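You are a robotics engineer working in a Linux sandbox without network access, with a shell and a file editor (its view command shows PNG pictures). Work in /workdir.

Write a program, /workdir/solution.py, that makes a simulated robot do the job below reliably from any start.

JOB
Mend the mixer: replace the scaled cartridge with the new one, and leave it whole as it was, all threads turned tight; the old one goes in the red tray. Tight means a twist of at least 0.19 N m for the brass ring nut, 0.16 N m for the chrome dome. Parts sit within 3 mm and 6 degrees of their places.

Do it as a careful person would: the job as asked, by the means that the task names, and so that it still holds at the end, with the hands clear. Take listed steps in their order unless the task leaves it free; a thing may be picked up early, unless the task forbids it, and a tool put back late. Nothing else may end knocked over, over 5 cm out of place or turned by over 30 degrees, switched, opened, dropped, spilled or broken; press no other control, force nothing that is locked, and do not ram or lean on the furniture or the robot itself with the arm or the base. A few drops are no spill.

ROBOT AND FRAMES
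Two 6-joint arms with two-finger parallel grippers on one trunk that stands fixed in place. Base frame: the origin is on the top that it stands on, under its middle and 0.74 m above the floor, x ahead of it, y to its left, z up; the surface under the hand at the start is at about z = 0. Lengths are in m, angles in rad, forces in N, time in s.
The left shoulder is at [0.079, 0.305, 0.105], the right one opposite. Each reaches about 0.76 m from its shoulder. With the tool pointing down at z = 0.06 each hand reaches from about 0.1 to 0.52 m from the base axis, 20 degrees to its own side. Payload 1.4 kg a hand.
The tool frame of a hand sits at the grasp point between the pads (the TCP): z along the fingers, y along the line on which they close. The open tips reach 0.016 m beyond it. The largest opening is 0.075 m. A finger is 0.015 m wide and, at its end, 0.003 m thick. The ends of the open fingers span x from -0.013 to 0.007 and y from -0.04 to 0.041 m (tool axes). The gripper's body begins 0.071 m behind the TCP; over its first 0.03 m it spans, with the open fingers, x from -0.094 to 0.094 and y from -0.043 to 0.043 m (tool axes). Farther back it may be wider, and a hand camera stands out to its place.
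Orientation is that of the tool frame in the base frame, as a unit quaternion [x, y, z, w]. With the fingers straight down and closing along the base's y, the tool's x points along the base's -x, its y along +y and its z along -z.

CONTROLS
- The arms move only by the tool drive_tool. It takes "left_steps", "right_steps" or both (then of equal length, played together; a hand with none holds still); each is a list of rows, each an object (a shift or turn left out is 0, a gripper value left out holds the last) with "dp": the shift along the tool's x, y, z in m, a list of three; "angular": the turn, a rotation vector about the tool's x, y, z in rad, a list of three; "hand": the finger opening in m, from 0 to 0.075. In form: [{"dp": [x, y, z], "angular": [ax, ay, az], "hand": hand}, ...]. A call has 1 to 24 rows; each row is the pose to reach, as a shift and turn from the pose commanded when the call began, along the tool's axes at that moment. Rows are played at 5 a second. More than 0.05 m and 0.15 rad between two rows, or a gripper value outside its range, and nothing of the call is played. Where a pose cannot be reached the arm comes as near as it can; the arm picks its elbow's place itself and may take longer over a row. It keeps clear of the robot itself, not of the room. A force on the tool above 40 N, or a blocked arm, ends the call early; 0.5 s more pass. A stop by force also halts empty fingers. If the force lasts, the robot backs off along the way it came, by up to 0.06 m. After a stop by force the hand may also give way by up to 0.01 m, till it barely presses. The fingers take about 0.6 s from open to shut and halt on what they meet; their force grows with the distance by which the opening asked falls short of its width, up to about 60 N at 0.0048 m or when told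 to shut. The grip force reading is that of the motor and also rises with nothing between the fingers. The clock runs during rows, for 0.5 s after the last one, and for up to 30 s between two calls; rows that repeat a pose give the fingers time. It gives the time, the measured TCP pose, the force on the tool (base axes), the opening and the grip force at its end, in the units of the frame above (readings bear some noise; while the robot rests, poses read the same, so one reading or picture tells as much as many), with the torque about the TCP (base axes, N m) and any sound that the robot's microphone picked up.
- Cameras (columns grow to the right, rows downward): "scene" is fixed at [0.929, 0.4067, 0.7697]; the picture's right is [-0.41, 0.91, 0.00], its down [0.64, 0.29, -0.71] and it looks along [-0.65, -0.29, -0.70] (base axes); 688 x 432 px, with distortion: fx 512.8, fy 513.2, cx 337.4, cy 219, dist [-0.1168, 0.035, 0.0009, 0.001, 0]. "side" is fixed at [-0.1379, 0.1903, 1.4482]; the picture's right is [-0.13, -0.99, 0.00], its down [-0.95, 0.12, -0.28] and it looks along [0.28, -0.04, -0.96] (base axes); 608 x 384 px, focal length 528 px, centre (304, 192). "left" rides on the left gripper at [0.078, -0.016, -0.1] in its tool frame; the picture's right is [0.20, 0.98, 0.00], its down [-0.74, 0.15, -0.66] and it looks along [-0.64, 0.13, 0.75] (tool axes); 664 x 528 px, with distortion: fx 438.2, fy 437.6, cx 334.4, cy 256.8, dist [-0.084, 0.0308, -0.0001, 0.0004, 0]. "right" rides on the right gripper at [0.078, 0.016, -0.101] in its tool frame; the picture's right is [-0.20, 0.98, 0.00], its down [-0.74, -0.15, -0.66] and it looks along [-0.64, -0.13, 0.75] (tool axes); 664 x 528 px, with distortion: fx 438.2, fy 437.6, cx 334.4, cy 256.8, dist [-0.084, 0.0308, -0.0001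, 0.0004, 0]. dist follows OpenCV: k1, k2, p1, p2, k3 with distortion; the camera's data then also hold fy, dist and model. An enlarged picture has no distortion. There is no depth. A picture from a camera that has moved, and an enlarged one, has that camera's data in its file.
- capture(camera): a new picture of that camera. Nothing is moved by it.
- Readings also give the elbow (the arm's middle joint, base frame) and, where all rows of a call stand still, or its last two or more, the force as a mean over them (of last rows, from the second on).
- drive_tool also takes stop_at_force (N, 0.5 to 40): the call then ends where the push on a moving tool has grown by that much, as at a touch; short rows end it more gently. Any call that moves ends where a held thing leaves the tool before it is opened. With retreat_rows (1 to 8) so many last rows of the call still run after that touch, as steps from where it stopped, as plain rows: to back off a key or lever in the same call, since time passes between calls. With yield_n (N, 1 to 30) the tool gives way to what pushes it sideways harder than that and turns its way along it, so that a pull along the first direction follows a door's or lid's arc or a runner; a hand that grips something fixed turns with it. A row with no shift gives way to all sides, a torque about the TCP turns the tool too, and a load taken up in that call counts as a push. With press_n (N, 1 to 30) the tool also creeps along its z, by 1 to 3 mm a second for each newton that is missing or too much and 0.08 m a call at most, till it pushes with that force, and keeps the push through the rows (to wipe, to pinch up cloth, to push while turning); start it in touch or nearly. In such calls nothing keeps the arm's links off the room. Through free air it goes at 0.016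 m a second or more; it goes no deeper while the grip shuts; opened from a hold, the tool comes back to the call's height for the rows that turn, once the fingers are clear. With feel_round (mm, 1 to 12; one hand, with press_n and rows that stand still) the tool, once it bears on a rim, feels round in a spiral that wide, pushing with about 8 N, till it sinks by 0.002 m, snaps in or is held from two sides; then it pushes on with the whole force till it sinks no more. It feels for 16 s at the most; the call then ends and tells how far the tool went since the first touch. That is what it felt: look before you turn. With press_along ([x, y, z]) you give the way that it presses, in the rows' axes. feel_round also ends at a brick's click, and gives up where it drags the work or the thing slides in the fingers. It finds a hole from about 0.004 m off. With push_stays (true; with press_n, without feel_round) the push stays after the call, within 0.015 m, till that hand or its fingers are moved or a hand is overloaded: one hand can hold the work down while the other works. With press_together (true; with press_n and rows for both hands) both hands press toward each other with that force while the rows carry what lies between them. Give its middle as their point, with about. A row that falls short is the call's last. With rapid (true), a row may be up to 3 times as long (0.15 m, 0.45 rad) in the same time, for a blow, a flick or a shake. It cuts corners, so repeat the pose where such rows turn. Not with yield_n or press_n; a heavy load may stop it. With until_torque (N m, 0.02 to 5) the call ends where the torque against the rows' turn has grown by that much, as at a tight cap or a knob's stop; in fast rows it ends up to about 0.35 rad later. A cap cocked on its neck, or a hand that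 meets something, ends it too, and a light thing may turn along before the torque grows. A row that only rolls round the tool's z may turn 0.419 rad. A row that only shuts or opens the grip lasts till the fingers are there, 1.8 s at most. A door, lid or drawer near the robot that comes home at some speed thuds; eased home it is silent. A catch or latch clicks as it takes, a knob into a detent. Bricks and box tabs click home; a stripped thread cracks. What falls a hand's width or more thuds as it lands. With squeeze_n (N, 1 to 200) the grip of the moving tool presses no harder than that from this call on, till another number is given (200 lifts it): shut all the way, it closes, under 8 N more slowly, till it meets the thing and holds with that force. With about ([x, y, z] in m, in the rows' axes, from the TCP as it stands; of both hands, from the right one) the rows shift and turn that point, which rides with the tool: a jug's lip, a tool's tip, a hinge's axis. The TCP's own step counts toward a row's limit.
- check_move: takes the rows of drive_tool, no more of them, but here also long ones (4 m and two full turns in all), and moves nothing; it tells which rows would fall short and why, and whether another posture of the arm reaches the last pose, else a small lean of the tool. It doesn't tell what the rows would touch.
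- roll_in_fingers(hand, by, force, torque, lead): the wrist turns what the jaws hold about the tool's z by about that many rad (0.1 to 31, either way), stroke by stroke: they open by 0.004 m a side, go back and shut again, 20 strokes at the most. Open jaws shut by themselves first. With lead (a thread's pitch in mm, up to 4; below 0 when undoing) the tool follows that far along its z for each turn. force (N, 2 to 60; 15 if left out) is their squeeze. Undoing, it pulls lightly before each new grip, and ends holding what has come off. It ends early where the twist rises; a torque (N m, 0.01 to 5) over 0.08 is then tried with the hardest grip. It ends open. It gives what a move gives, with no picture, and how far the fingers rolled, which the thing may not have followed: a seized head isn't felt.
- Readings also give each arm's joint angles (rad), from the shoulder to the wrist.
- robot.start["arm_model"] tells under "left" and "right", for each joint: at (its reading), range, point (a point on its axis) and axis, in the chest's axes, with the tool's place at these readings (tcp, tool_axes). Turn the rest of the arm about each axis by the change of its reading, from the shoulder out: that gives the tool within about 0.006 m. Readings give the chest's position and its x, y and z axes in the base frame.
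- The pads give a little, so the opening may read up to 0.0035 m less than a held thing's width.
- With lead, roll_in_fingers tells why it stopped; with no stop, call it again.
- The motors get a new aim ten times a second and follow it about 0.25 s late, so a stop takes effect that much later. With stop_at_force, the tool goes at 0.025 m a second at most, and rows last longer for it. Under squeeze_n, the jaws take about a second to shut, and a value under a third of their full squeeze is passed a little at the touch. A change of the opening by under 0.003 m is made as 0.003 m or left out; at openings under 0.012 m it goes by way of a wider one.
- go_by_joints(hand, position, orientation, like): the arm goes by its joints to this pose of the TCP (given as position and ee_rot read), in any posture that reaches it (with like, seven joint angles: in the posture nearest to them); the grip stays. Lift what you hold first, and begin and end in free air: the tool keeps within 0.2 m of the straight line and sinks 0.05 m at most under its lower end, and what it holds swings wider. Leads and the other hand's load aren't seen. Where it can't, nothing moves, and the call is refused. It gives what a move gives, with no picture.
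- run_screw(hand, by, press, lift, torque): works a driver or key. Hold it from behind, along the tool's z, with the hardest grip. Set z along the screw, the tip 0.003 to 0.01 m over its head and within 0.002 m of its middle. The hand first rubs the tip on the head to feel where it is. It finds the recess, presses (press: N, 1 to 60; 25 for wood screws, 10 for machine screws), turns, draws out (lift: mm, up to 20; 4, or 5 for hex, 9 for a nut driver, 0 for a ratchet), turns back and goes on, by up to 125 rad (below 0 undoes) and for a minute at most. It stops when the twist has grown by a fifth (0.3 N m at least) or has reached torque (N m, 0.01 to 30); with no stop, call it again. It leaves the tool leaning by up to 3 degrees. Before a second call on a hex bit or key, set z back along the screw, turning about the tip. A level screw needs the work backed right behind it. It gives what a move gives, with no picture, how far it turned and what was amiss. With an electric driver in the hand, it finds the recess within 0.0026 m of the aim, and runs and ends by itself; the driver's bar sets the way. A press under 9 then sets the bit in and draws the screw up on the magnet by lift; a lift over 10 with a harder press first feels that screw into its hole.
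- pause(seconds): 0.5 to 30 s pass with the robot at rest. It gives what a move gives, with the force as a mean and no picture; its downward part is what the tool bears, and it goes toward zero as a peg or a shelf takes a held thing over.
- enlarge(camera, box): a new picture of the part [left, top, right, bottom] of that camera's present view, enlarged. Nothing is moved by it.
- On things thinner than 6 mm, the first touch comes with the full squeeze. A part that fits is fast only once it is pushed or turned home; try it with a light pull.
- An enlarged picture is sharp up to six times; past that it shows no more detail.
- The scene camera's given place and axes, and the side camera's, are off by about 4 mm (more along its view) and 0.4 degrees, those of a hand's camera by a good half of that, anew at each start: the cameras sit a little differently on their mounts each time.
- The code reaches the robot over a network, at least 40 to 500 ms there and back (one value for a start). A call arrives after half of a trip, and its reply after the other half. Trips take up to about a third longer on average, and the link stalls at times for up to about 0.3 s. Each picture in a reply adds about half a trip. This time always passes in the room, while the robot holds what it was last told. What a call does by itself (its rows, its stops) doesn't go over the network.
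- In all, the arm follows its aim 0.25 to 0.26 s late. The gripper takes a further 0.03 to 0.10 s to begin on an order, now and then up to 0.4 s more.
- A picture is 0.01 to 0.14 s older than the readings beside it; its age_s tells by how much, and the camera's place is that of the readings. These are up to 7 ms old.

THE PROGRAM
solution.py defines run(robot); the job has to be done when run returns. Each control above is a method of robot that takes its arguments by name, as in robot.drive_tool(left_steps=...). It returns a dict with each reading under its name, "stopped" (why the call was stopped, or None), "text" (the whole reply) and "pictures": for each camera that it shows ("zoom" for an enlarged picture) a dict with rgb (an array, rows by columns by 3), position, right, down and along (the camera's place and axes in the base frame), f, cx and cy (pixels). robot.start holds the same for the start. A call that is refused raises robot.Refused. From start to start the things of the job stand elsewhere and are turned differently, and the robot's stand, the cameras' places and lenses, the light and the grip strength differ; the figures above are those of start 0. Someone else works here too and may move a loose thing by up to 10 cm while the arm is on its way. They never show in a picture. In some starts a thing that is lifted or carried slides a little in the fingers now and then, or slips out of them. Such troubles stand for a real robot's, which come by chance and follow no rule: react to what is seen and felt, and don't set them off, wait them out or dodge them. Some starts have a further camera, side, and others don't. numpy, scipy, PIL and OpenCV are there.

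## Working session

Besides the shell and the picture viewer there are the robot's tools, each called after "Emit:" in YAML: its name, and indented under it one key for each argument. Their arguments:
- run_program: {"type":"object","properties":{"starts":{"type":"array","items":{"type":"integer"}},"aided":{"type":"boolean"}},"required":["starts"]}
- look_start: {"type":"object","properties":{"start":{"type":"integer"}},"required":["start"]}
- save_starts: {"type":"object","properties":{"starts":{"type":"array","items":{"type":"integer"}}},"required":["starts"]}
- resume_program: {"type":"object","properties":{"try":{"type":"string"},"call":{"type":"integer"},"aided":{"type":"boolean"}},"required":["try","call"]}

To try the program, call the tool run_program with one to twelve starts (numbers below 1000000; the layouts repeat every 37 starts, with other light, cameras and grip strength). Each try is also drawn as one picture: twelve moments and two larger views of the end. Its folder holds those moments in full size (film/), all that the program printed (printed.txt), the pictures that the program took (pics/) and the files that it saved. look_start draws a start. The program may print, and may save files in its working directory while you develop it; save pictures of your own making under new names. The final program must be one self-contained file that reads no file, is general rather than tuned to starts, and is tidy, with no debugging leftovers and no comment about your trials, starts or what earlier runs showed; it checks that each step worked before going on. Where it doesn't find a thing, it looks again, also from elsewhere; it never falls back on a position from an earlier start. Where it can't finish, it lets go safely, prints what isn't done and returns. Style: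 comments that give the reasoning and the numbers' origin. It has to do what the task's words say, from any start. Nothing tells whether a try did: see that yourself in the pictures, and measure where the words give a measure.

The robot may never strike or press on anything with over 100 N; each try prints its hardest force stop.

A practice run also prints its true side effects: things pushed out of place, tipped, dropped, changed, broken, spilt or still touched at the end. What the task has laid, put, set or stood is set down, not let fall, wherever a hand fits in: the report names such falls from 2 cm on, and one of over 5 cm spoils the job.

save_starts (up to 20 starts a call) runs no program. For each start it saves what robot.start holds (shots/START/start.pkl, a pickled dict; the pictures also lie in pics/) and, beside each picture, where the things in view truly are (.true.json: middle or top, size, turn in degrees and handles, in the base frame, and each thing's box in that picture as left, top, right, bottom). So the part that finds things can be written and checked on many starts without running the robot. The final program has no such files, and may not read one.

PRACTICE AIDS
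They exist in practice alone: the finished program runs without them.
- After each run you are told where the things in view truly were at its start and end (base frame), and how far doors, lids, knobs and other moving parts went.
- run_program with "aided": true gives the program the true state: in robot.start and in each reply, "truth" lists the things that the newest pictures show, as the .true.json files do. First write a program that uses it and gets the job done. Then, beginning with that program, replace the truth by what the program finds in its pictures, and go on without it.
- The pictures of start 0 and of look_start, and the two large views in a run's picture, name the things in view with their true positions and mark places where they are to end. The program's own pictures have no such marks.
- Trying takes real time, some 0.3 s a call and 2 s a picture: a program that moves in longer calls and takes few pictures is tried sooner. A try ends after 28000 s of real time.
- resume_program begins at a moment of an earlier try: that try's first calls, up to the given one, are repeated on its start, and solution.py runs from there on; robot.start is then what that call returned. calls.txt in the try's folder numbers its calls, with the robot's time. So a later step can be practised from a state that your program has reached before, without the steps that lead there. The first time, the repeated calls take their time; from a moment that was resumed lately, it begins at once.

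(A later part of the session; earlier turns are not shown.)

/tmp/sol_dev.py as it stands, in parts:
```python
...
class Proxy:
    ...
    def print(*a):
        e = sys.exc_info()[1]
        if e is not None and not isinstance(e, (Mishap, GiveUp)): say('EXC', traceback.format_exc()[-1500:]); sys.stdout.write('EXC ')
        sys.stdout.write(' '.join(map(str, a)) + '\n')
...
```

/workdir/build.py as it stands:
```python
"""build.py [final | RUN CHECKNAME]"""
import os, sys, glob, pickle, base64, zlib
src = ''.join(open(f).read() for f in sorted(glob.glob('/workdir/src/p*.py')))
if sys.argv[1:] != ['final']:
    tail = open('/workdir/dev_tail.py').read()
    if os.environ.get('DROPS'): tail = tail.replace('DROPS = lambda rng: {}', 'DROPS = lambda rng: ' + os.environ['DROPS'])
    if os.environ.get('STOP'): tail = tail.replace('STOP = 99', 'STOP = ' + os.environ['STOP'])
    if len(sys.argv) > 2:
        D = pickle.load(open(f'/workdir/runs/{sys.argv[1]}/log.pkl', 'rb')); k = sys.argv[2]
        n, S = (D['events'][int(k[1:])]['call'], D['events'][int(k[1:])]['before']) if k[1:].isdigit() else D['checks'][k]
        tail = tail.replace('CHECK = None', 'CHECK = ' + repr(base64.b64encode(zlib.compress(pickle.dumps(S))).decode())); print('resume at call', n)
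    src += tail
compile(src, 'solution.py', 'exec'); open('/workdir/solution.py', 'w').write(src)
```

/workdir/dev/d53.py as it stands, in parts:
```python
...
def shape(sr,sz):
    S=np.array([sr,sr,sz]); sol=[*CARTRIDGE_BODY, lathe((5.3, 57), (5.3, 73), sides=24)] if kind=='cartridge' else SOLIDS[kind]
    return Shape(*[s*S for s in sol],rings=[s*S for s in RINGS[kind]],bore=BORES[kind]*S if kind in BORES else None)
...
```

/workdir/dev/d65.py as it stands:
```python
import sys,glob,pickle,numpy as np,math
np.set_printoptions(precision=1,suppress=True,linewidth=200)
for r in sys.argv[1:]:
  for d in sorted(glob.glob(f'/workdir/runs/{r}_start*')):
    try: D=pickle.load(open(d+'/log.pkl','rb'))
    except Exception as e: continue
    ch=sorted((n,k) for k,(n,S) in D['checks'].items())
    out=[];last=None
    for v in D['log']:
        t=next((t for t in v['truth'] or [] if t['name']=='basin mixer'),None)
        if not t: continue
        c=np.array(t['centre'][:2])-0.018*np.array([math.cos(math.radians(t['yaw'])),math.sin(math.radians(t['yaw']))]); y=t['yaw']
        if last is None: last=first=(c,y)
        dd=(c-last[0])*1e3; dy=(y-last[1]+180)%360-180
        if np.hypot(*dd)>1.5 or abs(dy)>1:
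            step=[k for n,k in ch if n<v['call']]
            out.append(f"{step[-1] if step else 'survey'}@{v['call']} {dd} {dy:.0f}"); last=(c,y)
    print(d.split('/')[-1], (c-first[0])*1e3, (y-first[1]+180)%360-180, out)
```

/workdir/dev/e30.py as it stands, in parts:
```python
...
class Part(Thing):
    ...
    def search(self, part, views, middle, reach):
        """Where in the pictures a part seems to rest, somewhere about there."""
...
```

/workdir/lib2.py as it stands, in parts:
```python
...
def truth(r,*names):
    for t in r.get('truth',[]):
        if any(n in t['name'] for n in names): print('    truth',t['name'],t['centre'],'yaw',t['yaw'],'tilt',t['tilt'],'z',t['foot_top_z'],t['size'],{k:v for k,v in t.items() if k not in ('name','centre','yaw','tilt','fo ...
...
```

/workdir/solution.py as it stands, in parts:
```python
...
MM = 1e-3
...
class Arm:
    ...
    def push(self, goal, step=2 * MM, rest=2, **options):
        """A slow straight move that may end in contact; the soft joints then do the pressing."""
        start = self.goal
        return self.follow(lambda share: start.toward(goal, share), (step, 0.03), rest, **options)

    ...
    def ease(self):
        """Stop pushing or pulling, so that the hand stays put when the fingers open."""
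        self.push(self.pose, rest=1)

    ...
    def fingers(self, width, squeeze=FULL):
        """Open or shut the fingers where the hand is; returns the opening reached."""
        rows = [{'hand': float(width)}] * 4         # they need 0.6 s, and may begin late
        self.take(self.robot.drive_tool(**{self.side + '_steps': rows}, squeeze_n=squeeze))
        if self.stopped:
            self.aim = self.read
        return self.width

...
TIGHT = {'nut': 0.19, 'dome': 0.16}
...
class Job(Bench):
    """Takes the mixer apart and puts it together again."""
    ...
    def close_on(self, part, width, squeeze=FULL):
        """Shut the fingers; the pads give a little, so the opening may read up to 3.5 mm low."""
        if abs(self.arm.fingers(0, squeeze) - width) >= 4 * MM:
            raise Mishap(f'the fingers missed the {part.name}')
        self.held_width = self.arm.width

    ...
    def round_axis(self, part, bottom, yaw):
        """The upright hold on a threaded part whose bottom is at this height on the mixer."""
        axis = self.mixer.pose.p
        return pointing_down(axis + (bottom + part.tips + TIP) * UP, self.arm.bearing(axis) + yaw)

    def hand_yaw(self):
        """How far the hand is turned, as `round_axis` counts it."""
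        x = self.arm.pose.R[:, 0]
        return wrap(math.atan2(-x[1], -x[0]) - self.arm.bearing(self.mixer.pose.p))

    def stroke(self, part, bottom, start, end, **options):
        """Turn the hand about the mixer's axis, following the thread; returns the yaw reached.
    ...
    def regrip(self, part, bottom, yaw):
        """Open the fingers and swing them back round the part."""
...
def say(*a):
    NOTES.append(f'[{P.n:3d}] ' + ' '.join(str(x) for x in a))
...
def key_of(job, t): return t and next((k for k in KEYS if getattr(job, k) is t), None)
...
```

Emit:
run_program:
  starts: [208,219,220,221,222,223,224,225,226,227,228,229]
  aided: true

```text
start 208: the program ran to its end; ended at 780 s after 467 calls; force stops 0; side effects: none; picture: runs/052_start208/film.png
truly, at the start (base frame, m): new cartridge middle [0.22, 0.384, 0.047], turned 26.0 degrees; chrome dome middle [0.335, 0.195, 0.126], turned -180.0 degrees; tap lever middle [0.299, 0.195, 0.152], turned -180.0 degrees; scrap top [0.36, 0.345, 0.014], turned -90.0 degrees; red tray middle [0.36, 0.345, 0.023], turned -90.0 degrees; basin mixer middle [0.317, 0.195, 0.064], turned -180.0 degrees; basin mixer leaflet middle [0.592, -0.219, 0.133], turned -89.0 degrees; tap board middle [0.32, 0.12, 0.005], turned -90.0 degrees; yellow t-shirt middle [0.49, 0.532, 0.022], its own corners (two of the hem, then the upper outer ends) [[0.513, 0.481, 0.003], [0.484, 0.536, 0.002], [0.552, 0.564, 0.001], [0.375, 0.488, 0.002]], the middle of its top edge [0.455, 0.577, 0.002], 22% lying open
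truly, at the end (base frame, m): new cartridge middle [0.336, 0.193, 0.113], turned 180.0 degrees; chrome dome middle [0.335, 0.195, 0.126], turned 11.0 degrees; tap lever middle [0.299, 0.194, 0.152], turned -179.0 degrees; scaled cartridge middle [0.36, 0.342, 0.051], turned -166.0 degrees; scrap top [0.36, 0.345, 0.014], turned -90.0 degrees; basin mixer leaflet middle [0.592, -0.219, 0.133], turned -89.0 degrees; basin mixer middle [0.317, 0.195, 0.064], turned 180.0 degrees; tap board middle [0.32, 0.12, 0.005], turned -90.0 degrees; red tray middle [0.36, 0.345, 0.023], turned -90.0 degrees
The mixer is mended.
calls 467 views 45 real 1444 cpu 52

start 219: the program ran to its end; ended at 777 s after 455 calls; force stops 0; side effects: none; picture: runs/052_start219/film.png
truly, at the start (base frame, m): new cartridge middle [0.24, 0.398, 0.047], turned 65.0 degrees; chrome dome middle [0.335, 0.195, 0.126], turned -180.0 degrees; tap lever middle [0.299, 0.195, 0.152], turned -180.0 degrees; scrap top [0.36, 0.345, 0.014], turned -90.0 degrees; red tray middle [0.36, 0.345, 0.023], turned -90.0 degrees; basin mixer middle [0.317, 0.195, 0.064], turned -180.0 degrees; basin mixer leaflet middle [0.589, -0.207, 0.133], turned -91.0 degrees; tap board middle [0.32, 0.12, 0.005], turned -90.0 degrees; yellow t-shirt middle [0.49, 0.532, 0.022], its own corners (two of the hem, then the upper outer ends) [[0.513, 0.481, 0.003], [0.484, 0.536, 0.002], [0.552, 0.564, 0.001], [0.375, 0.488, 0.002]], the middle of its top edge [0.455, 0.577, 0.002], 22% lying open
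truly, at the end (base frame, m): new cartridge middle [0.335, 0.194, 0.113], turned -180.0 degrees; chrome dome middle [0.335, 0.195, 0.126], turned 16.0 degrees; tap lever middle [0.298, 0.194, 0.152], turned -179.0 degrees; scaled cartridge middle [0.362, 0.345, 0.051], turned -165.0 degrees; scrap top [0.36, 0.345, 0.014], turned -90.0 degrees; basin mixer leaflet middle [0.589, -0.207, 0.133], turned -91.0 degrees; basin mixer middle [0.317, 0.195, 0.064], turned 180.0 degrees; tap board middle [0.32, 0.12, 0.005], turned -90.0 degrees; red tray middle [0.36, 0.345, 0.023], turned -90.0 degrees
The mixer is mended.
calls 455 views 41 real 1382 cpu 46

start 220: the program ran to its end; ended at 814 s after 465 calls; force stops 0; side effects: none; picture: runs/052_start220/film.png
truly, at the start (base frame, m): new cartridge middle [0.244, 0.366, 0.047], turned -32.0 degrees; chrome dome middle [0.335, 0.195, 0.126], turned -180.0 degrees; tap lever middle [0.299, 0.195, 0.152], turned -180.0 degrees; scrap top [0.36, 0.345, 0.014], turned -90.0 degrees; red tray middle [0.36, 0.345, 0.023], turned -90.0 degrees; basin mixer middle [0.317, 0.195, 0.064], turned -180.0 degrees; basin mixer leaflet middle [0.584, -0.218, 0.133], turned -96.0 degrees; tap board middle [0.32, 0.12, 0.005], turned -90.0 degrees; yellow t-shirt middle [0.49, 0.532, 0.022], its own corners (two of the hem, then the upper outer ends) [[0.513, 0.481, 0.003], [0.484, 0.536, 0.002], [0.552, 0.564, 0.001], [0.375, 0.488, 0.002]], the middle of its top edge [0.455, 0.577, 0.002], 22% lying open
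truly, at the end (base frame, m): new cartridge middle [0.335, 0.194, 0.113], turned -180.0 degrees; chrome dome middle [0.335, 0.195, 0.126], turned 23.0 degrees; tap lever middle [0.299, 0.194, 0.152], turned -179.0 degrees; scaled cartridge middle [0.36, 0.341, 0.051], turned -166.0 degrees; scrap top [0.36, 0.345, 0.014], turned -90.0 degrees; basin mixer leaflet middle [0.584, -0.218, 0.133], turned -96.0 degrees; basin mixer middle [0.317, 0.195, 0.064], turned 180.0 degrees; tap board middle [0.32, 0.12, 0.005], turned -90.0 degrees; red tray middle [0.36, 0.345, 0.023], turned -90.0 degrees
The mixer is mended.
calls 465 views 47 real 1432 cpu 50

start 221: the program ran to its end; ended at 937 s after 548 calls; force stops 0; side effects: none; picture: runs/052_start221/film.png
truly, at the start (base frame, m): new cartridge middle [0.136, 0.451, 0.018], turned -90.0 degrees; chrome dome middle [0.382, 0.247, 0.126], turned 161.0 degrees; tap lever middle [0.348, 0.259, 0.152], turned 161.0 degrees; scrap top [0.36, 0.445, 0.014], turned -90.0 degrees; red tray middle [0.36, 0.445, 0.023], turned -90.0 degrees; basin mixer middle [0.365, 0.253, 0.064], turned 161.0 degrees; tap board middle [0.32, 0.22, 0.005], turned -90.0 degrees; basin mixer leaflet middle [0.61, -0.114, 0.133], turned -89.0 degrees; yellow t-shirt middle [0.49, 0.632, 0.022], its own corners (two of the hem, then the upper outer ends) [[0.513, 0.581, 0.003], [0.484, 0.636, 0.002], [0.552, 0.664, 0.001], [0.375, 0.588, 0.002]], the middle of its top edge [0.455, 0.677, 0.002], 22% lying open; iron middle [0.741, -0.52, 0.196], turned -90.0 degrees
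truly, at the end (base frame, m): new cartridge middle [0.383, 0.246, 0.113], turned 161.0 degrees; chrome dome middle [0.383, 0.247, 0.126], turned 162.0 degrees; tap lever middle [0.348, 0.258, 0.152], turned 162.0 degrees; scaled cartridge middle [0.363, 0.442, 0.051], turned -149.0 degrees; scrap top [0.361, 0.445, 0.014], turned -90.0 degrees; basin mixer middle [0.366, 0.253, 0.064], turned 161.0 degrees; basin mixer leaflet middle [0.61, -0.114, 0.133], turned -89.0 degrees; tap board middle [0.32, 0.22, 0.005], turned -90.0 degrees; red tray middle [0.361, 0.445, 0.023], turned -90.0 degrees; iron middle [0.741, -0.52, 0.196], turned -90.0 degrees
truly, parts that move: iron heat dial turns from 0 (shut) to 270 (open) degrees: 0 at the start, 0 to 0 on the way, 0 at the end
Trying again, because a move ended early: stopped in row 5 (left hand): the held thing left the tool; the commanded pose is now the measured one.
The mixer is mended.
calls 548 views 56 real 1627 cpu 66

start 222: the program ran to its end; ended at 913 s after 566 calls; force stops 0; side effects: none; picture: runs/052_start222/film.png
truly, at the start (base frame, m): new cartridge middle [0.232, 0.484, 0.047], turned 71.0 degrees; chrome dome middle [0.382, 0.247, 0.126], turned 161.0 degrees; tap lever middle [0.348, 0.259, 0.152], turned 161.0 degrees; scrap top [0.36, 0.445, 0.014], turned -90.0 degrees; red tray middle [0.36, 0.445, 0.023], turned -90.0 degrees; basin mixer middle [0.365, 0.253, 0.064], turned 161.0 degrees; tap board middle [0.32, 0.22, 0.005], turned -90.0 degrees; basin mixer leaflet middle [0.581, -0.092, 0.133], turned -88.0 degrees; yellow t-shirt middle [0.49, 0.632, 0.022], its own corners (two of the hem, then the upper outer ends) [[0.513, 0.581, 0.003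], [0.484, 0.636, 0.002], [0.552, 0.664, 0.001], [0.375, 0.588, 0.002]], the middle of its top edge [0.455, 0.677, 0.002], 22% lying open
truly, at the end (base frame, m): new cartridge middle [0.383, 0.246, 0.113], turned 162.0 degrees; chrome dome middle [0.382, 0.247, 0.126], turned 174.0 degrees; tap lever middle [0.348, 0.257, 0.152], turned 163.0 degrees; scaled cartridge middle [0.358, 0.443, 0.051], turned -150.0 degrees; scrap top [0.36, 0.445, 0.014], turned -90.0 degrees; basin mixer middle [0.365, 0.253, 0.064], turned 161.0 degrees; basin mixer leaflet middle [0.581, -0.092, 0.133], turned -88.0 degrees; tap board middle [0.32, 0.22, 0.005], turned -90.0 degrees; red tray middle [0.36, 0.445, 0.023], turned -90.0 degrees
truly, parts that move: iron heat dial turns from 0 (shut) to 270 (open) degrees: 0 at the start, 0 to 0 on the way, 0 at the end
Trying again, because a move ended early: stopped in row 5 (left hand): the held thing left the tool; the commanded pose is now the measured one.
The mixer is mended.
calls 566 views 57 real 1620 cpu 62

start 223: the program ran to its end; ended at 1012 s after 536 calls; force stops 0; side effects: none; picture: runs/052_start223/film.png
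truly, at the start (base frame, m): new cartridge middle [0.212, 0.409, 0.047], turned 83.0 degrees; chrome dome middle [0.382, 0.247, 0.126], turned 161.0 degrees; tap lever middle [0.348, 0.259, 0.152], turned 161.0 degrees; scrap top [0.36, 0.445, 0.014], turned -90.0 degrees; red tray middle [0.36, 0.445, 0.023], turned -90.0 degrees; basin mixer middle [0.365, 0.253, 0.064], turned 161.0 degrees; tap board middle [0.32, 0.22, 0.005], turned -90.0 degrees; basin mixer leaflet middle [0.595, -0.063, 0.133], turned -93.0 degrees; yellow t-shirt middle [0.49, 0.632, 0.022], its own corners (two of the hem, then the upper outer ends) [[0.513, 0.581, 0.003], [0.484, 0.636, 0.002], [0.552, 0.664, 0.001], [0.375, 0.588, 0.002]], the middle of its top edge [0.455, 0.677, 0.002], 22% lying open; iron middle [0.741, -0.52, 0.196], turned -90.0 degrees
truly, at the end (base frame, m): new cartridge middle [0.382, 0.246, 0.113], turned 162.0 degrees; brass ring nut middle [0.383, 0.247, 0.121], turned 80.0 degrees; chrome dome middle [0.383, 0.247, 0.126], turned 1.0 degrees; tap lever middle [0.348, 0.258, 0.152], turned 162.0 degrees; scaled cartridge middle [0.361, 0.444, 0.051], turned -150.0 degrees; scrap top [0.36, 0.445, 0.014], turned -90.0 degrees; basin mixer middle [0.366, 0.253, 0.064], turned 161.0 degrees; tap board middle [0.32, 0.22, 0.005], turned -90.0 degrees; basin mixer leaflet middle [0.595, -0.063, 0.133], turned -93.0 degrees; red tray middle [0.36, 0.445, 0.023], turned -90.0 degrees; iron middle [0.741, -0.52, 0.196], turned -90.0 degrees
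truly, parts that move: iron heat dial turns from 0 (shut) to 270 (open) degrees: 0 at the start, 0 to 0 on the way, 0 at the end
Trying again, because a move ended early: stopped in row 6 (left hand): the held thing left the tool; the commanded pose is now the measured one.
Trying again, because a move ended early: stopped in row 4 (left hand): the held thing left the tool; the commanded pose is now the measured one.
The mixer is mended.
calls 536 views 62 real 1730 cpu 72

start 224: the program ran to its end; ended at 1349 s after 664 calls; force stops 0; side effects: none; picture: runs/052_start224/film.png
truly, at the start (base frame, m): new cartridge middle [0.194, 0.442, 0.047], turned 3.0 degrees; chrome dome middle [0.382, 0.247, 0.126], turned 161.0 degrees; tap lever middle [0.348, 0.259, 0.152], turned 161.0 degrees; scrap top [0.36, 0.445, 0.014], turned -90.0 degrees; red tray middle [0.36, 0.445, 0.023], turned -90.0 degrees; basin mixer middle [0.365, 0.253, 0.064], turned 161.0 degrees; tap board middle [0.32, 0.22, 0.005], turned -90.0 degrees; basin mixer leaflet middle [0.594, -0.117, 0.133], turned -91.0 degrees; yellow t-shirt middle [0.49, 0.632, 0.022], its own corners (two of the hem, then the upper outer ends) [[0.513, 0.581, 0.003], [0.484, 0.636, 0.002], [0.552, 0.664, 0.001], [0.375, 0.588, 0.002]], the middle of its top edge [0.455, 0.677, 0.002], 22% lying open; iron middle [0.741, -0.52, 0.196], turned -90.0 degrees
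truly, at the end (base frame, m): new cartridge middle [0.383, 0.246, 0.113], turned 161.0 degrees; chrome dome middle [0.383, 0.247, 0.126], turned -14.0 degrees; tap lever middle [0.349, 0.258, 0.152], turned 162.0 degrees; scaled cartridge middle [0.359, 0.444, 0.051], turned -150.0 degrees; scrap top [0.361, 0.445, 0.014], turned -90.0 degrees; basin mixer middle [0.366, 0.253, 0.064], turned 161.0 degrees; basin mixer leaflet middle [0.594, -0.117, 0.133], turned -91.0 degrees; tap board middle [0.321, 0.22, 0.005], turned -90.0 degrees; red tray middle [0.361, 0.445, 0.023], turned -90.0 degrees; iron middle [0.741, -0.52, 0.196], turned -90.0 degrees
truly, parts that move: iron heat dial turns from 0 (shut) to 270 (open) degrees: 0 at the start, 0 to 0 on the way, 0 at the end
Trying again, because a move ended early: stopped in row 17 (left hand): the held thing left the tool; the commanded pose is now the measured one.
Trying again, because a move ended early: stopped in row 4 (left hand): the held thing left the tool; the commanded pose is now the measured one.
Trying again, because a move ended early: stopped in row 4 (left hand): the held thing left the tool; the commanded pose is now the measured one.
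The mixer is mended.
calls 664 views 77 real 2081 cpu 84

start 225: the program ran to its end; ended at 972 s after 565 calls; force stops 0; side effects: none; picture: runs/052_start225/film.png
truly, at the start (base frame, m): new cartridge middle [0.137, 0.23, 0.017], turned 85.0 degrees; chrome dome middle [0.335, 0.195, 0.126], turned -180.0 degrees; tap lever middle [0.299, 0.195, 0.152], turned -180.0 degrees; scrap top [0.36, 0.345, 0.014], turned -90.0 degrees; red tray middle [0.36, 0.345, 0.023], turned -90.0 degrees; basin mixer middle [0.317, 0.195, 0.064], turned -180.0 degrees; tap board middle [0.32, 0.12, 0.005], turned -90.0 degrees; basin mixer leaflet middle [0.593, -0.146, 0.133], turned -95.0 degrees; yellow t-shirt middle [0.49, 0.532, 0.022], its own corners (two of the hem, then the upper outer ends) [[0.513, 0.481, 0.003], [0.484, 0.536, 0.002], [0.552, 0.564, 0.001], [0.375, 0.488, 0.002]], the middle of its top edge [0.455, 0.577, 0.002], 22% lying open
truly, at the end (base frame, m): new cartridge middle [0.336, 0.194, 0.113], turned 180.0 degrees; chrome dome middle [0.335, 0.195, 0.126], turned -1.0 degrees; tap lever middle [0.299, 0.195, 0.152], turned -180.0 degrees; scaled cartridge middle [0.36, 0.343, 0.051], turned -165.0 degrees; scrap top [0.36, 0.345, 0.014], turned -90.0 degrees; basin mixer leaflet middle [0.593, -0.146, 0.133], turned -95.0 degrees; basin mixer middle [0.317, 0.195, 0.064], turned 180.0 degrees; tap board middle [0.32, 0.12, 0.005], turned -90.0 degrees; red tray middle [0.36, 0.345, 0.023], turned -90.0 degrees
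Trying again, because a move ended early: stopped in row 6 (left hand): the held thing left the tool; the commanded pose is now the measured one.
The mixer is mended.
calls 565 views 61 real 1643 cpu 74

start 226: the program ran to its end; ended at 805 s after 474 calls; force stops 0; side effects: none; picture: runs/052_start226/film.png
truly, at the start (base frame, m): new cartridge middle [0.215, 0.383, 0.047], turned 29.0 degrees; chrome dome middle [0.335, 0.195, 0.126], turned -180.0 degrees; tap lever middle [0.299, 0.195, 0.152], turned -180.0 degrees; scrap top [0.36, 0.345, 0.014], turned -90.0 degrees; red tray middle [0.36, 0.345, 0.023], turned -90.0 degrees; basin mixer middle [0.317, 0.195, 0.064], turned -180.0 degrees; basin mixer leaflet middle [0.589, -0.236, 0.133], turned -86.0 degrees; tap board middle [0.32, 0.12, 0.005], turned -90.0 degrees; yellow t-shirt middle [0.49, 0.532, 0.022], its own corners (two of the hem, then the upper outer ends) [[0.513, 0.481, 0.003], [0.484, 0.536, 0.002], [0.552, 0.564, 0.001], [0.375, 0.488, 0.002]], the middle of its top edge [0.455, 0.577, 0.002], 22% lying open
truly, at the end (base frame, m): new cartridge middle [0.336, 0.194, 0.113], turned -180.0 degrees; chrome dome middle [0.335, 0.195, 0.126], turned 18.0 degrees; tap lever middle [0.299, 0.195, 0.152], turned -179.0 degrees; scaled cartridge middle [0.359, 0.347, 0.051], turned -166.0 degrees; scrap top [0.36, 0.345, 0.014], turned -90.0 degrees; basin mixer leaflet middle [0.589, -0.236, 0.133], turned -86.0 degrees; basin mixer middle [0.317, 0.195, 0.064], turned 180.0 degrees; tap board middle [0.32, 0.12, 0.005], turned -90.0 degrees; red tray middle [0.36, 0.345, 0.023], turned -90.0 degrees
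The mixer is mended.
calls 474 views 45 real 1441 cpu 52

start 227: the program ran to its end; ended at 837 s after 458 calls; force stops 0; side effects: none; picture: runs/052_start227/film.png
truly, at the start (base frame, m): new cartridge middle [0.2, 0.356, 0.047], turned 134.0 degrees; chrome dome middle [0.335, 0.195, 0.126], turned -180.0 degrees; tap lever middle [0.299, 0.195, 0.152], turned -180.0 degrees; scrap top [0.36, 0.345, 0.014], turned -90.0 degrees; red tray middle [0.36, 0.345, 0.023], turned -90.0 degrees; basin mixer middle [0.317, 0.195, 0.064], turned -180.0 degrees; basin mixer leaflet middle [0.593, -0.186, 0.133], turned -91.0 degrees; tap board middle [0.32, 0.12, 0.005], turned -90.0 degrees; yellow t-shirt middle [0.49, 0.532, 0.022], its own corners (two of the hem, then the upper outer ends) [[0.513, 0.481, 0.003], [0.484, 0.536, 0.002], [0.552, 0.564, 0.001], [0.375, 0.488, 0.002]], the middle of its top edge [0.455, 0.577, 0.002], 22% lying open
truly, at the end (base frame, m): new cartridge middle [0.336, 0.194, 0.113], turned -180.0 degrees; chrome dome middle [0.335, 0.195, 0.126], turned 18.0 degrees; tap lever middle [0.299, 0.194, 0.152], turned -179.0 degrees; scaled cartridge middle [0.359, 0.344, 0.051], turned -165.0 degrees; scrap top [0.36, 0.345, 0.014], turned -90.0 degrees; basin mixer leaflet middle [0.593, -0.186, 0.133], turned -91.0 degrees; basin mixer middle [0.317, 0.195, 0.064], turned 180.0 degrees; tap board middle [0.32, 0.12, 0.005], turned -90.0 degrees; red tray middle [0.36, 0.345, 0.023], turned -90.0 degrees
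The mixer is mended.
calls 458 views 45 real 1527 cpu 51

start 228: the program ran to its end; ended at 856 s after 497 calls; force stops 0; side effects: none; picture: runs/052_start228/film.png
truly, at the start (base frame, m): new cartridge middle [0.133, 0.405, 0.017], turned -86.0 degrees; chrome dome middle [0.382, 0.247, 0.126], turned 161.0 degrees; tap lever middle [0.348, 0.259, 0.152], turned 161.0 degrees; scrap top [0.36, 0.445, 0.014], turned -90.0 degrees; red tray middle [0.36, 0.445, 0.023], turned -90.0 degrees; basin mixer middle [0.365, 0.253, 0.064], turned 161.0 degrees; tap board middle [0.32, 0.22, 0.005], turned -90.0 degrees; basin mixer leaflet middle [0.587, -0.12, 0.133], turned -92.0 degrees; yellow t-shirt middle [0.49, 0.632, 0.022], its own corners (two of the hem, then the upper outer ends) [[0.513, 0.581, 0.003], [0.484, 0.636, 0.002], [0.552, 0.664, 0.001], [0.375, 0.588, 0.002]], the middle of its top edge [0.455, 0.677, 0.002], 22% lying open; iron middle [0.741, -0.52, 0.196], turned -90.0 degrees
truly, at the end (base frame, m): new cartridge middle [0.383, 0.245, 0.113], turned 162.0 degrees; chrome dome middle [0.383, 0.247, 0.126], turned 152.0 degrees; tap lever middle [0.348, 0.258, 0.152], turned 162.0 degrees; scaled cartridge middle [0.36, 0.442, 0.051], turned -149.0 degrees; scrap top [0.361, 0.445, 0.014], turned -90.0 degrees; basin mixer leaflet middle [0.587, -0.12, 0.133], turned -92.0 degrees; basin mixer middle [0.366, 0.252, 0.064], turned 161.0 degrees; tap board middle [0.321, 0.22, 0.005], turned -90.0 degrees; red tray middle [0.361, 0.445, 0.023], turned -90.0 degrees; iron middle [0.741, -0.52, 0.196], turned -90.0 degrees
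The mixer is mended.
calls 497 views 45 real 1566 cpu 47

start 229: the program ran to its end; ended at 808 s after 502 calls; force stops 0; side effects: none; picture: runs/052_start229/film.png
truly, at the start (base frame, m): new cartridge middle [0.131, 0.443, 0.018], turned -85.0 degrees; chrome dome middle [0.382, 0.247, 0.126], turned 161.0 degrees; tap lever middle [0.348, 0.259, 0.152], turned 161.0 degrees; scrap top [0.36, 0.445, 0.014], turned -90.0 degrees; red tray middle [0.36, 0.445, 0.023], turned -90.0 degrees; basin mixer middle [0.365, 0.253, 0.064], turned 161.0 degrees; tap board middle [0.32, 0.22, 0.005], turned -90.0 degrees; basin mixer leaflet middle [0.613, -0.133, 0.133], turned -91.0 degrees; yellow t-shirt middle [0.49, 0.632, 0.022], its own corners (two of the hem, then the upper outer ends) [[0.513, 0.581, 0.003], [0.484, 0.636, 0.002], [0.552, 0.664, 0.001], [0.375, 0.588, 0.002]], the middle of its top edge [0.455, 0.677, 0.002], 22% lying open; iron middle [0.741, -0.52, 0.196], turned -90.0 degrees
truly, at the end (base frame, m): new cartridge middle [0.382, 0.245, 0.113], turned 162.0 degrees; chrome dome middle [0.382, 0.246, 0.126], turned -26.0 degrees; tap lever middle [0.348, 0.257, 0.152], turned 162.0 degrees; scaled cartridge middle [0.357, 0.443, 0.051], turned -150.0 degrees; scrap top [0.36, 0.445, 0.014], turned -90.0 degrees; basin mixer middle [0.365, 0.252, 0.064], turned 161.0 degrees; basin mixer leaflet middle [0.613, -0.133, 0.133], turned -91.0 degrees; tap board middle [0.32, 0.22, 0.005], turned -90.0 degrees; red tray middle [0.36, 0.445, 0.023], turned -90.0 degrees; iron middle [0.741, -0.52, 0.196], turned -90.0 degrees
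truly, parts that move: iron heat dial turns from 0 (shut) to 270 (open) degrees: 0 at the start, 0 to 0 on the way, 0 at the end
The mixer is mended.
calls 502 views 43 real 1453 cpu 48
```

```bash
cd /workdir && python dev/sum.py 052 && python dev/d65.py 052 && grep -n "press from mine\|twist" runs/052_start208/notes.txt | cut -c1-220
```

```text
208 survey 51 picks new2 nut1 dome1 lever1 | presses 6 short 1 exc 0 minscore 0.34 recog 1 tw 0.42 0.37 | false | moved | rec
219 survey 43 picks new2 nut1 dome1 lever1 | presses 6 short 0 exc 0 minscore 0.38 recog 1 tw 0.41 0.36 | false | moved | rec
220 survey 51 picks new2 nut1 dome1 lever1 | presses 6 short 0 exc 0 minscore 0.38 recog 1 tw 0.41 0.34 | false | moved | rec
221 survey 42 picks nut2 new4 dome1 lever1 | presses 6 short 0 exc 0 minscore 0.47 recog 3 tw 0.38 0.52 | false | moved | rec row 5 slip'
222 survey 43 picks new5 nut1 dome1 lever1 | presses 6 short 0 exc 0 minscore 0.37 recog 2 tw 0.38 0.55 | false | moved | rec row 5 slip'
223 survey 41 picks nut3 new2 dome1 lever1 | presses 6 short 0 exc 0 minscore 0.47 recog 4 tw 0.44 0.51 | false | moved | rec row 6 slip' row 4 slip'
224 survey 43 picks new7 nut1 dome1 lever1 | presses 6 short 0 exc 0 minscore 0.33 recog 4 tw 0.38 0.50 | false | moved | rec row 17 slip' row 4 slip' row 4 slip'
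225 survey 50 picks nut2 new3 dome1 lever1 | presses 6 short 1 exc 0 minscore 0.41 recog 3 tw 0.56 0.38 | false | moved | rec row 6 slip'
226 survey 51 picks new2 nut1 dome1 lever1 | presses 6 short 0 exc 0 minscore 0.4 recog 1 tw 0.40 0.49 | false | moved | rec
227 survey 51 picks new1 nut1 dome1 lever1 | presses 6 short 0 exc 0 minscore 0.39 recog 1 tw 0.37 0.40 | false | moved | rec
228 survey 44 picks new3 nut1 dome1 lever1 | presses 6 short 0 exc 0 minscore 0.37 recog 1 tw 0.38 0.54 | false | moved | rec
229 survey 44 picks new3 nut1 dome1 lever1 | presses 6 short 1 exc 0 minscore 0.39 recog 1 tw 0.38 0.38 | false | moved | rec
052_start208 [0. 0.] 0.0 []
052_start219 [0. 0.] 0.0 []
052_start220 [0. 0.] 0.0 []
052_start221 [1. 0.] 0.0 []
052_start222 [0. 0.] 0.0 []
052_start223 [1. 0.] 0.0 []
052_start224 [1. 0.] 0.0 []
052_start225 [0. 0.] 0.0 []
052_start226 [0. 0.] 0.0 []
052_start227 [0. 0.] 0.0 []
052_start228 [ 1. -1.] 0.0 []
052_start229 [ 0. -1.] 0.0 []
10:[ 69]   press from mine d=[-104.5 -132.3   16.7] yaw=-14 tilt=0 | true lever d=[-105.2 -129.3   17. ] yaw=-15 tilt=0 -> short 1.3 lag 1.3 F=4.2 w=44.0 true lever d=[-104.2 -129.3    9. ] yaw=-15 tilt=1
19:[108]   press from mine d=[ -16.9 -131.3   18.6] yaw=165 tilt=0 | true dome d=[ -14. -133.   19.] yaw=-10 tilt=0 -> short 1.3 lag 1.4 F=7.2 w=45.4 true dome d=[ -15. -131.   10.] yaw=-10 tilt=0
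31:[160]   press from mine d=[-101.4 -246.    18.2] yaw=-45 tilt=0 | true nut d=[-103. -244.   15.] yaw=-35 tilt=0 -> short 3.9 lag 3.9 F=11.0 w=35.0 true nut d=[-103. -243.   10.] yaw=-35 tilt=0
37:[183]   press from mine d=[ 27.  149.1  22.7] yaw=14 tilt=0 | true old d=[ 25. 147.  21.] yaw=14 tilt=0 -> short 2.8 lag 2.7 F=9.8 w=8.3 true old d=[ 25. 147.  14.] yaw=14 tilt=0
51:[224]   press from mine d=[-101.3  157.4   16.4] yaw=74 tilt=0 | true new d=[-102.  155.   15.] yaw=75 tilt=0 -> short 3.0 lag 3.1 F=12.8 w=8.3 true new d=[-102.  155.   10.] yaw=75 tilt=0
58:[267]   press from mine d=[ -0.1   0.1 122.5] yaw=-0 tilt=0 | true new d=[  0.  -1. 121.] yaw=1 tilt=1 -> short 5.0 lag 5.0 F=11.1 w=8.3 true new d=[  0.   0. 100.] yaw=1 tilt=1
59:[283]   press from mine d=[  0.5   0.3 100.5] yaw=-0 tilt=0 | true new d=[  0.   0. 100.] yaw=1 tilt=1 -> short 8.5 lag 8.5 F=23.3 w=8.3 true new d=[ 1. -1. 76.] yaw=0 tilt=1
67:[314]   press from mine d=[ -0.2   0.1 136.6] yaw=-8 tilt=0 | true nut d=[  0.   1. 135.] yaw=3 tilt=3 -> short 2.6 lag 2.6 F=7.9 w=35.4 true nut d=[  0.   0. 117.] yaw=5 tilt=0
76:[363]   twist 0.42 true nut d=[  0.   0. 112.] yaw=3 tilt=0
84:[395]   press from mine d=[  0.2   0.1 136.6] yaw=-172 tilt=0 | true dome d=[  0.  -1. 134.] yaw=12 tilt=0 -> short 1.8 lag 1.8 F=5.0 w=45.8 true dome d=[  0.   0. 120.] yaw=11 tilt=0
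90:[423]   twist 0.37 true dome d=[  0.   0. 118.] yaw=-169 tilt=0
98:[454]   press from mine d=[  0.2  -0.1 155.1] yaw=0 tilt=0 | true lever d=[ -1.   -1.4 154. ] yaw=1 tilt=1 -> short 1.6 lag 1.6 F=5.3 w=44.0 true lever d=[ -0.   -0.4 136. ] yaw=1 tilt=0
100:[459]   press from mine d=[  0.9  -0.5 137.2] yaw=0 tilt=0 | true lever d=[ -0.   -0.4 136. ] yaw=1 tilt=0 -> short 9.7 lag 7.9 F=21.5 w=44.0 true lever d=[ -0.   -0.4 136. ] yaw=1 tilt=0
```

```bash
cd /workdir && python - <<'EOF'
import cv2,glob,numpy as np
fs=sorted(glob.glob('runs/051_start208/film/*.png')); ims=[cv2.imread(f) for f in fs]; print(ims[0].shape)
h,w=ims[0].shape[:2]
x0,x1,y0,y1=int(w*0.42),int(w*0.60),int(h*0.42),int(h*0.62)
ref=ims[0][y0:y1,x0:x1].astype(np.float32)
tiles=[]
for f,im in zip(fs,ims):
    c=im[y0:y1,x0:x1].astype(np.float32)
    d=np.clip(128+2*(c-ref).mean(2),0,255).astype(np.uint8)
    t=cv2.resize(cv2.cvtColor(d,cv2.COLOR_GRAY2BGR),(300,210),interpolation=cv2.INTER_CUBIC)
    cv2.putText(t,f.split('/')[-1],(3,15),0,0.5,(0,255,255),1); tiles.append(t)
cv2.imwrite('m.png',np.vstack([np.hstack(tiles[i:i+4]) for i in (0,4,8)]))
EOF
grep -n "capture\|enlarge" runs/051_start208/calls.txt | awk '{printf "%s:%s ", $1,$2}' | cut -c1-1200
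```

```text
(400, 640, 3)
4:4:9.9 6:6:11.5 8:8:13.3 10:10:16.3 12:12:21.5 14:14:23.3 16:16:25.3 18:18:27.5 20:20:36.4 22:22:38.8 24:24:41.2 26:26:43.4 28:28:45.8 30:30:48.8 32:32:50.9 34:34:56.3 36:36:59.1 38:38:61.1 40:40:63.0 42:42:65.2 46:46:91.1 48:48:93.9 50:50:96.3 55:55:110.9 64:64:124.0 77:77:141.5 102:102:196.8 115:115:217.5 156:156:314.3 170:170:336.6 180:180:351.1 189:189:362.3 193:193:369.6 195:195:372.3 197:197:374.1 199:199:375.7 201:201:380.4 203:203:384.1 205:205:386.7 207:207:395.5 210:210:402.7 212:212:405.7 214:214:414.6 216:216:419.6 218:218:423.4 220:220:432.9 222:222:438.1 224:224:442.1 228:228:454.5 232:232:458.2 240:240:467.3 255:255:492.5 291:291:537.6 304:304:555.8 362:362:673.3 375:375:690.7 422:422:769.9 438:438:791.7 460:460:818.3 
```

View /workdir/m.png

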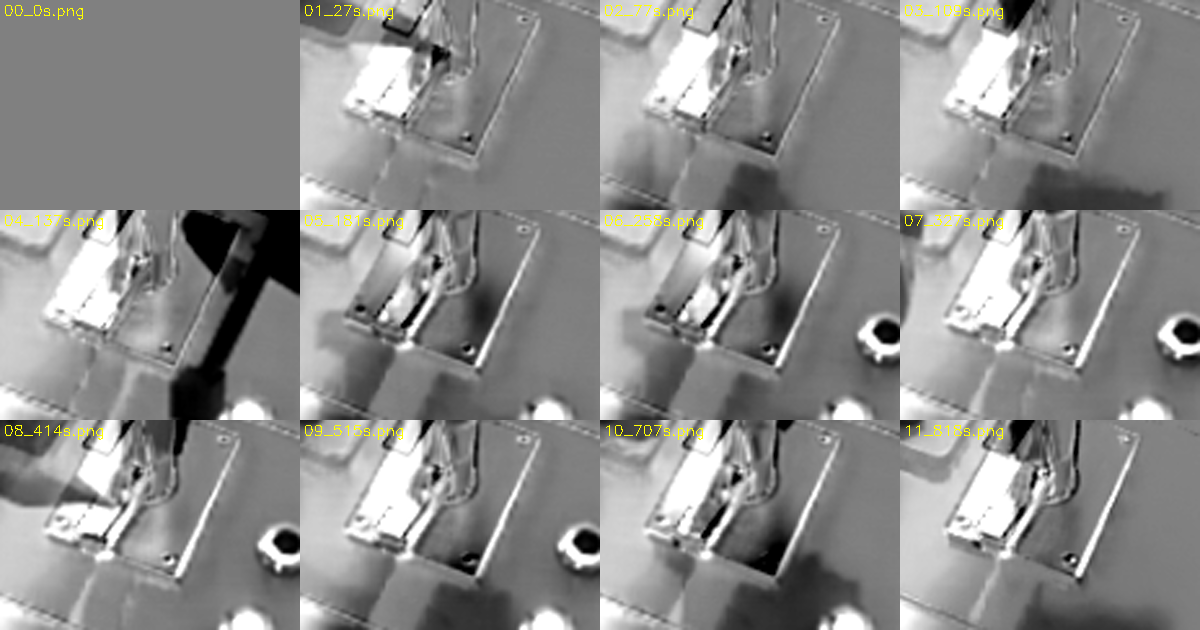

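```bash
cd /workdir && python - <<'EOF'
import glob,re,numpy as np,collections
np.set_printoptions(precision=1,suppress=True,linewidth=200)
M=collections.defaultdict(list)
for f in sorted(glob.glob('runs/04[589]_*/notes.txt')+glob.glob('runs/052_*/notes.txt')):
    step=None
    for l in open(f):
        if '== ' in l: step=' '.join(l.split('==')[1].split()[:2])
        m=re.search(r'measure_mixer +v\d+ (\w+) \[(\S+)\] moved \[ *(\S+) +(\S+) +(\S+?) *\]',l)
        if m: M[step].append((np.hypot(float(m.group(3)),float(m.group(4))),float(m.group(2)),f[5:17]))
for k,v in M.items():
    d=np.array([x[0] for x in v]); s=np.array([x[1] for x in v]); print(k,len(v),'moved pct',np.percentile(d,[50,90,100]),'share*10',np.percentile(s,[0,10,50])*10,[(round(float(a),1),b,c) for a,b,c in sorted(v)[-2:]])
EOF
ls runs/051_start208/pics | sed -n 45,56p
```

```text
remove lever 48 moved pct [1.2 1.7 2.3] share*10 [4.3 5.6 6.2] [(2.0, 0.57, '045_start176'), (2.3, 0.61, '052_start229')]
remove chrome 48 moved pct [1.1 2.  2.2] share*10 [4.7 5.  5.6] [(2.2, 0.54, '045_start178'), (2.2, 0.62, '049_start206')]
remove ring 59 moved pct [1.3 2.2 3.1] share*10 [3.3 4.  4.9] [(2.8, 0.4, '049_start200'), (3.1, 0.42, '049_start200')]
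remove scaled 47 moved pct [1.3 2.1 3.4] share*10 [5.1 5.9 6.4] [(2.8, 0.67, '049_start201'), (3.4, 0.62, '048_start193')]
fit new 46 moved pct [0.9 2.  2.5] share*10 [5.8 6.2 6.6] [(2.3, 0.65, '045_start172'), (2.5, 0.73, '048_start191')]
fit ring 45 moved pct [1.2 2.4 3.1] share*10 [4.4 5.2 5.6] [(2.9, 0.56, '049_start202'), (3.1, 0.64, '052_start223')]
fit chrome 45 moved pct [1.3 2.1 2.8] share*10 [3.9 4.7 5.4] [(2.5, 0.58, '045_start172'), (2.8, 0.59, '048_start183')]
fit lever 86 moved pct [1.4 2.1 3.4] share*10 [4.2 5.6 6.1] [(3.2, 0.6, '045_start172'), (3.4, 0.59, '048_start183')]
049_left.json
049_left.png
051_left.json
051_left.png
057_zoom.json
057_zoom.png
060_zoom.json
060_zoom.png
062_zoom.json
062_zoom.png
069_left.json
069_left.png
```

```bash
cd /workdir && STOP=7 python build.py 052_start220 fit_nut && cat >> solution.py <<'EOF'

def twist_logged(self, part, bottom):
    arm, yaw, most = self.arm, 0.5, 0.0
    self.regrip(part, bottom, yaw + 0.3)
    self.stroke(part, bottom, yaw + 0.3, yaw, rest=2)
    idle = arm.torque[2]
    self.close_on(part, part.width)
    rows = []
    def note(tag):
        t = P.truth.get(key_of(self, part), {})
        rows.append(f'{tag} cmd {yaw:.3f} read {self.hand_yaw():.3f} Tz {arm.torque[2]:.2f} true yaw {t.get("yaw")}')
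    note('0')
    n = 0
    for _ in range(28):
        yaw -= 0.025; n += 1
        arm.push(self.round_axis(part, bottom - 0.5 * MM, yaw), rest=1)
        note('F')
        most = max(most, arm.torque[2] - idle)
        if most > TIGHT[part.kind] + 0.17:
            break
    if most > TIGHT[part.kind] + 0.08:
        for _ in range(44):
            yaw += 0.0125
            arm.push(self.round_axis(part, bottom - 0.5 * MM, yaw), rest=1)
            note('B')
    say('TWIST', part.name, f'idle {idle:.2f}\n' + '\n'.join(rows))
    arm.ease()
    if most > TIGHT[part.kind] + 0.08:
        arm.fingers(part.width + 16 * MM)
        return twist_plain(self, part, bottom)
    return most
twist_plain = Job.twist
Job.twist = twist_logged
EOF
```

```text
resume at call 290
```

Emit:
resume_program:
  try: "052_start220"
  call: 290
  aided: true

```text
start 220: the program ran to its end; ended at 923 s after 281 calls; force stops 0; side effects: none; picture: runs/053_start220/film.png
truly, at the start (base frame, m): new cartridge middle [0.244, 0.366, 0.047], turned -32.0 degrees; chrome dome middle [0.335, 0.195, 0.126], turned -180.0 degrees; tap lever middle [0.299, 0.195, 0.152], turned -180.0 degrees; scrap top [0.36, 0.345, 0.014], turned -90.0 degrees; red tray middle [0.36, 0.345, 0.023], turned -90.0 degrees; basin mixer middle [0.317, 0.195, 0.064], turned -180.0 degrees; basin mixer leaflet middle [0.584, -0.218, 0.133], turned -96.0 degrees; tap board middle [0.32, 0.12, 0.005], turned -90.0 degrees; yellow t-shirt middle [0.49, 0.532, 0.022], its own corners (two of the hem, then the upper outer ends) [[0.513, 0.481, 0.003], [0.484, 0.536, 0.002], [0.552, 0.564, 0.001], [0.375, 0.488, 0.002]], the middle of its top edge [0.455, 0.577, 0.002], 22% lying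 open
truly, at the end (base frame, m): new cartridge middle [0.335, 0.194, 0.113], turned -180.0 degrees; brass ring nut middle [0.335, 0.194, 0.121], turned -166.0 degrees; chrome dome middle [0.335, 0.194, 0.126], turned 19.0 degrees; tap lever middle [0.2, 0.084, 0.026], turned 150.0 degrees; scaled cartridge middle [0.36, 0.341, 0.051], turned -166.0 degrees; scrap top [0.36, 0.345, 0.014], turned -90.0 degrees; basin mixer middle [0.317, 0.194, 0.064], turned -180.0 degrees; tap board middle [0.32, 0.12, 0.005], turned -90.0 degrees; basin mixer leaflet middle [0.584, -0.218, 0.133], turned -96.0 degrees; red tray middle [0.36, 0.345, 0.023], turned -90.0 degrees; yellow t-shirt middle [0.49, 0.532, 0.022], its own corners (two of the hem, then the upper outer ends) [[0.513, 0.481, 0.003], [0.484, 0.536, 0.002], [0.552, 0.564, 0.001], [0.375, 0.488, 0.002]], the middle of its top edge [0.455, 0.577, 0.002], 22% lying open
The left arm stopped, because stop.
Not done: fit the lever
calls 280 views 4 real 898 cpu 7
```

```bash
cd /workdir && grep -v "^\[" runs/053_start220/notes.txt | awk '{printf "%s %s/%s/%s/%s | ", $1,$3,$5,$7,$10; if (NR%4==0) print ""}'; echo; grep "TWIST\|twist" runs/053_start220/notes.txt
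```

```text
0 0.500/0.506/0.03/-160.0 | F 0.475/0.500/0.23/-160.0 | F 0.450/0.490/0.28/-161.0 | F 0.425/0.462/0.38/-162.0 | 
F 0.400/0.442/0.39/-163.0 | F 0.375/0.420/0.35/-165.0 | F 0.350/0.400/0.42/-166.0 | B 0.362/0.400/0.26/-166.0 | 
B 0.375/0.400/0.24/-166.0 | B 0.387/0.402/0.09/-166.0 | B 0.400/0.404/0.03/-166.0 | B 0.412/0.410/-0.02/-166.0 | 
B 0.425/0.412/-0.16/-166.0 | B 0.437/0.412/-0.22/-166.0 | B 0.450/0.414/-0.28/-166.0 | B 0.462/0.434/-0.39/-165.0 | 
B 0.475/0.442/-0.34/-164.0 | B 0.487/0.450/-0.33/-164.0 | B 0.500/0.466/-0.36/-163.0 | B 0.512/0.484/-0.27/-162.0 | 
B 0.525/0.494/-0.28/-161.0 | B 0.537/0.500/-0.29/-161.0 | B 0.550/0.518/-0.27/-160.0 | B 0.562/0.542/-0.30/-159.0 | 
B 0.575/0.550/-0.28/-158.0 | B 0.587/0.564/-0.21/-157.0 | B 0.600/0.568/-0.28/-157.0 | B 0.612/0.594/-0.23/-156.0 | 
B 0.625/0.602/-0.24/-155.0 | B 0.637/0.617/-0.21/-154.0 | B 0.650/0.623/-0.17/-154.0 | B 0.662/0.643/-0.22/-153.0 | 
B 0.675/0.657/-0.20/-152.0 | B 0.687/0.667/-0.18/-152.0 | B 0.700/0.679/-0.16/-151.0 | B 0.712/0.703/-0.14/-150.0 | 
B 0.725/0.717/-0.15/-149.0 | B 0.737/0.724/-0.13/-148.0 | B 0.750/0.742/-0.14/-148.0 | B 0.762/0.752/-0.11/-147.0 | 
B 0.775/0.764/-0.14/-146.0 | B 0.787/0.776/-0.09/-146.0 | B 0.800/0.790/-0.11/-145.0 | B 0.812/0.807/-0.09/-144.0 | 
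B 0.825/0.819/-0.04/-143.0 | B 0.837/0.835/-0.07/-142.0 | B 0.850/0.848/-0.04/-142.0 | B 0.862/0.858/-0.03/-141.0 | 
B 0.875/0.876/-0.03/-140.0 | B 0.887/0.891/-0.06/-139.0 | B 0.900/0.903/-0.05/-138.0 | 0 0.500/0.509/-0.03/23.0 | 
F 0.475/0.501/0.28/23.0 | F 0.450/0.487/0.31/23.0 | F 0.425/0.461/0.30/21.0 | F 0.400/0.431/0.31/20.0 | 
F 0.375/0.411/0.29/18.0 | F 0.350/0.379/0.27/17.0 | F 0.325/0.367/0.41/16.0 | B 0.337/0.365/0.29/16.0 | 
B 0.350/0.365/0.18/16.0 | B 0.362/0.371/-0.01/16.0 | B 0.375/0.369/-0.01/16.0 | B 0.387/0.373/-0.12/16.0 | 
B 0.400/0.375/-0.28/16.0 | B 0.412/0.377/-0.30/16.0 | B 0.425/0.387/-0.33/17.0 | B 0.437/0.401/-0.28/18.0 | 
B 0.450/0.415/-0.33/19.0 | B 0.462/0.427/-0.34/19.0 | B 0.475/0.439/-0.31/20.0 | B 0.487/0.453/-0.36/20.0 | 
B 0.500/0.469/-0.33/21.0 | B 0.512/0.475/-0.27/22.0 | B 0.525/0.489/-0.31/23.0 | B 0.537/0.511/-0.32/24.0 | 
B 0.550/0.517/-0.27/24.0 | B 0.562/0.525/-0.27/25.0 | B 0.575/0.541/-0.31/25.0 | B 0.587/0.561/-0.28/27.0 | 
B 0.600/0.569/-0.25/27.0 | B 0.612/0.579/-0.24/28.0 | B 0.625/0.595/-0.22/28.0 | B 0.637/0.609/-0.24/29.0 | 
B 0.650/0.619/-0.21/30.0 | B 0.662/0.629/-0.21/30.0 | B 0.675/0.639/-0.20/31.0 | B 0.687/0.663/-0.19/32.0 | 
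B 0.700/0.685/-0.11/34.0 | B 0.712/0.695/-0.17/34.0 | B 0.725/0.712/-0.18/35.0 | B 0.737/0.720/-0.19/36.0 | 
B 0.750/0.730/-0.16/36.0 | B 0.762/0.748/-0.16/37.0 | B 0.775/0.760/-0.12/38.0 | B 0.787/0.781/-0.12/39.0 | 
B 0.800/0.786/-0.05/40.0 | B 0.812/0.797/-0.16/40.0 | B 0.825/0.811/-0.08/41.0 | B 0.837/0.827/-0.05/42.0 | 
B 0.850/0.840/-0.07/43.0 | B 0.862/0.856/-0.09/44.0 | B 0.875/0.870/-0.06/45.0 | 
[118] TWIST ring nut idle 0.03
[145]   twist 0.40 true nut d=[  0.   0. 112.] yaw=14 tilt=0
[248] TWIST chrome dome idle -0.01
[275]   twist 0.34 true dome d=[  0.   0. 118.] yaw=-161 tilt=0
```

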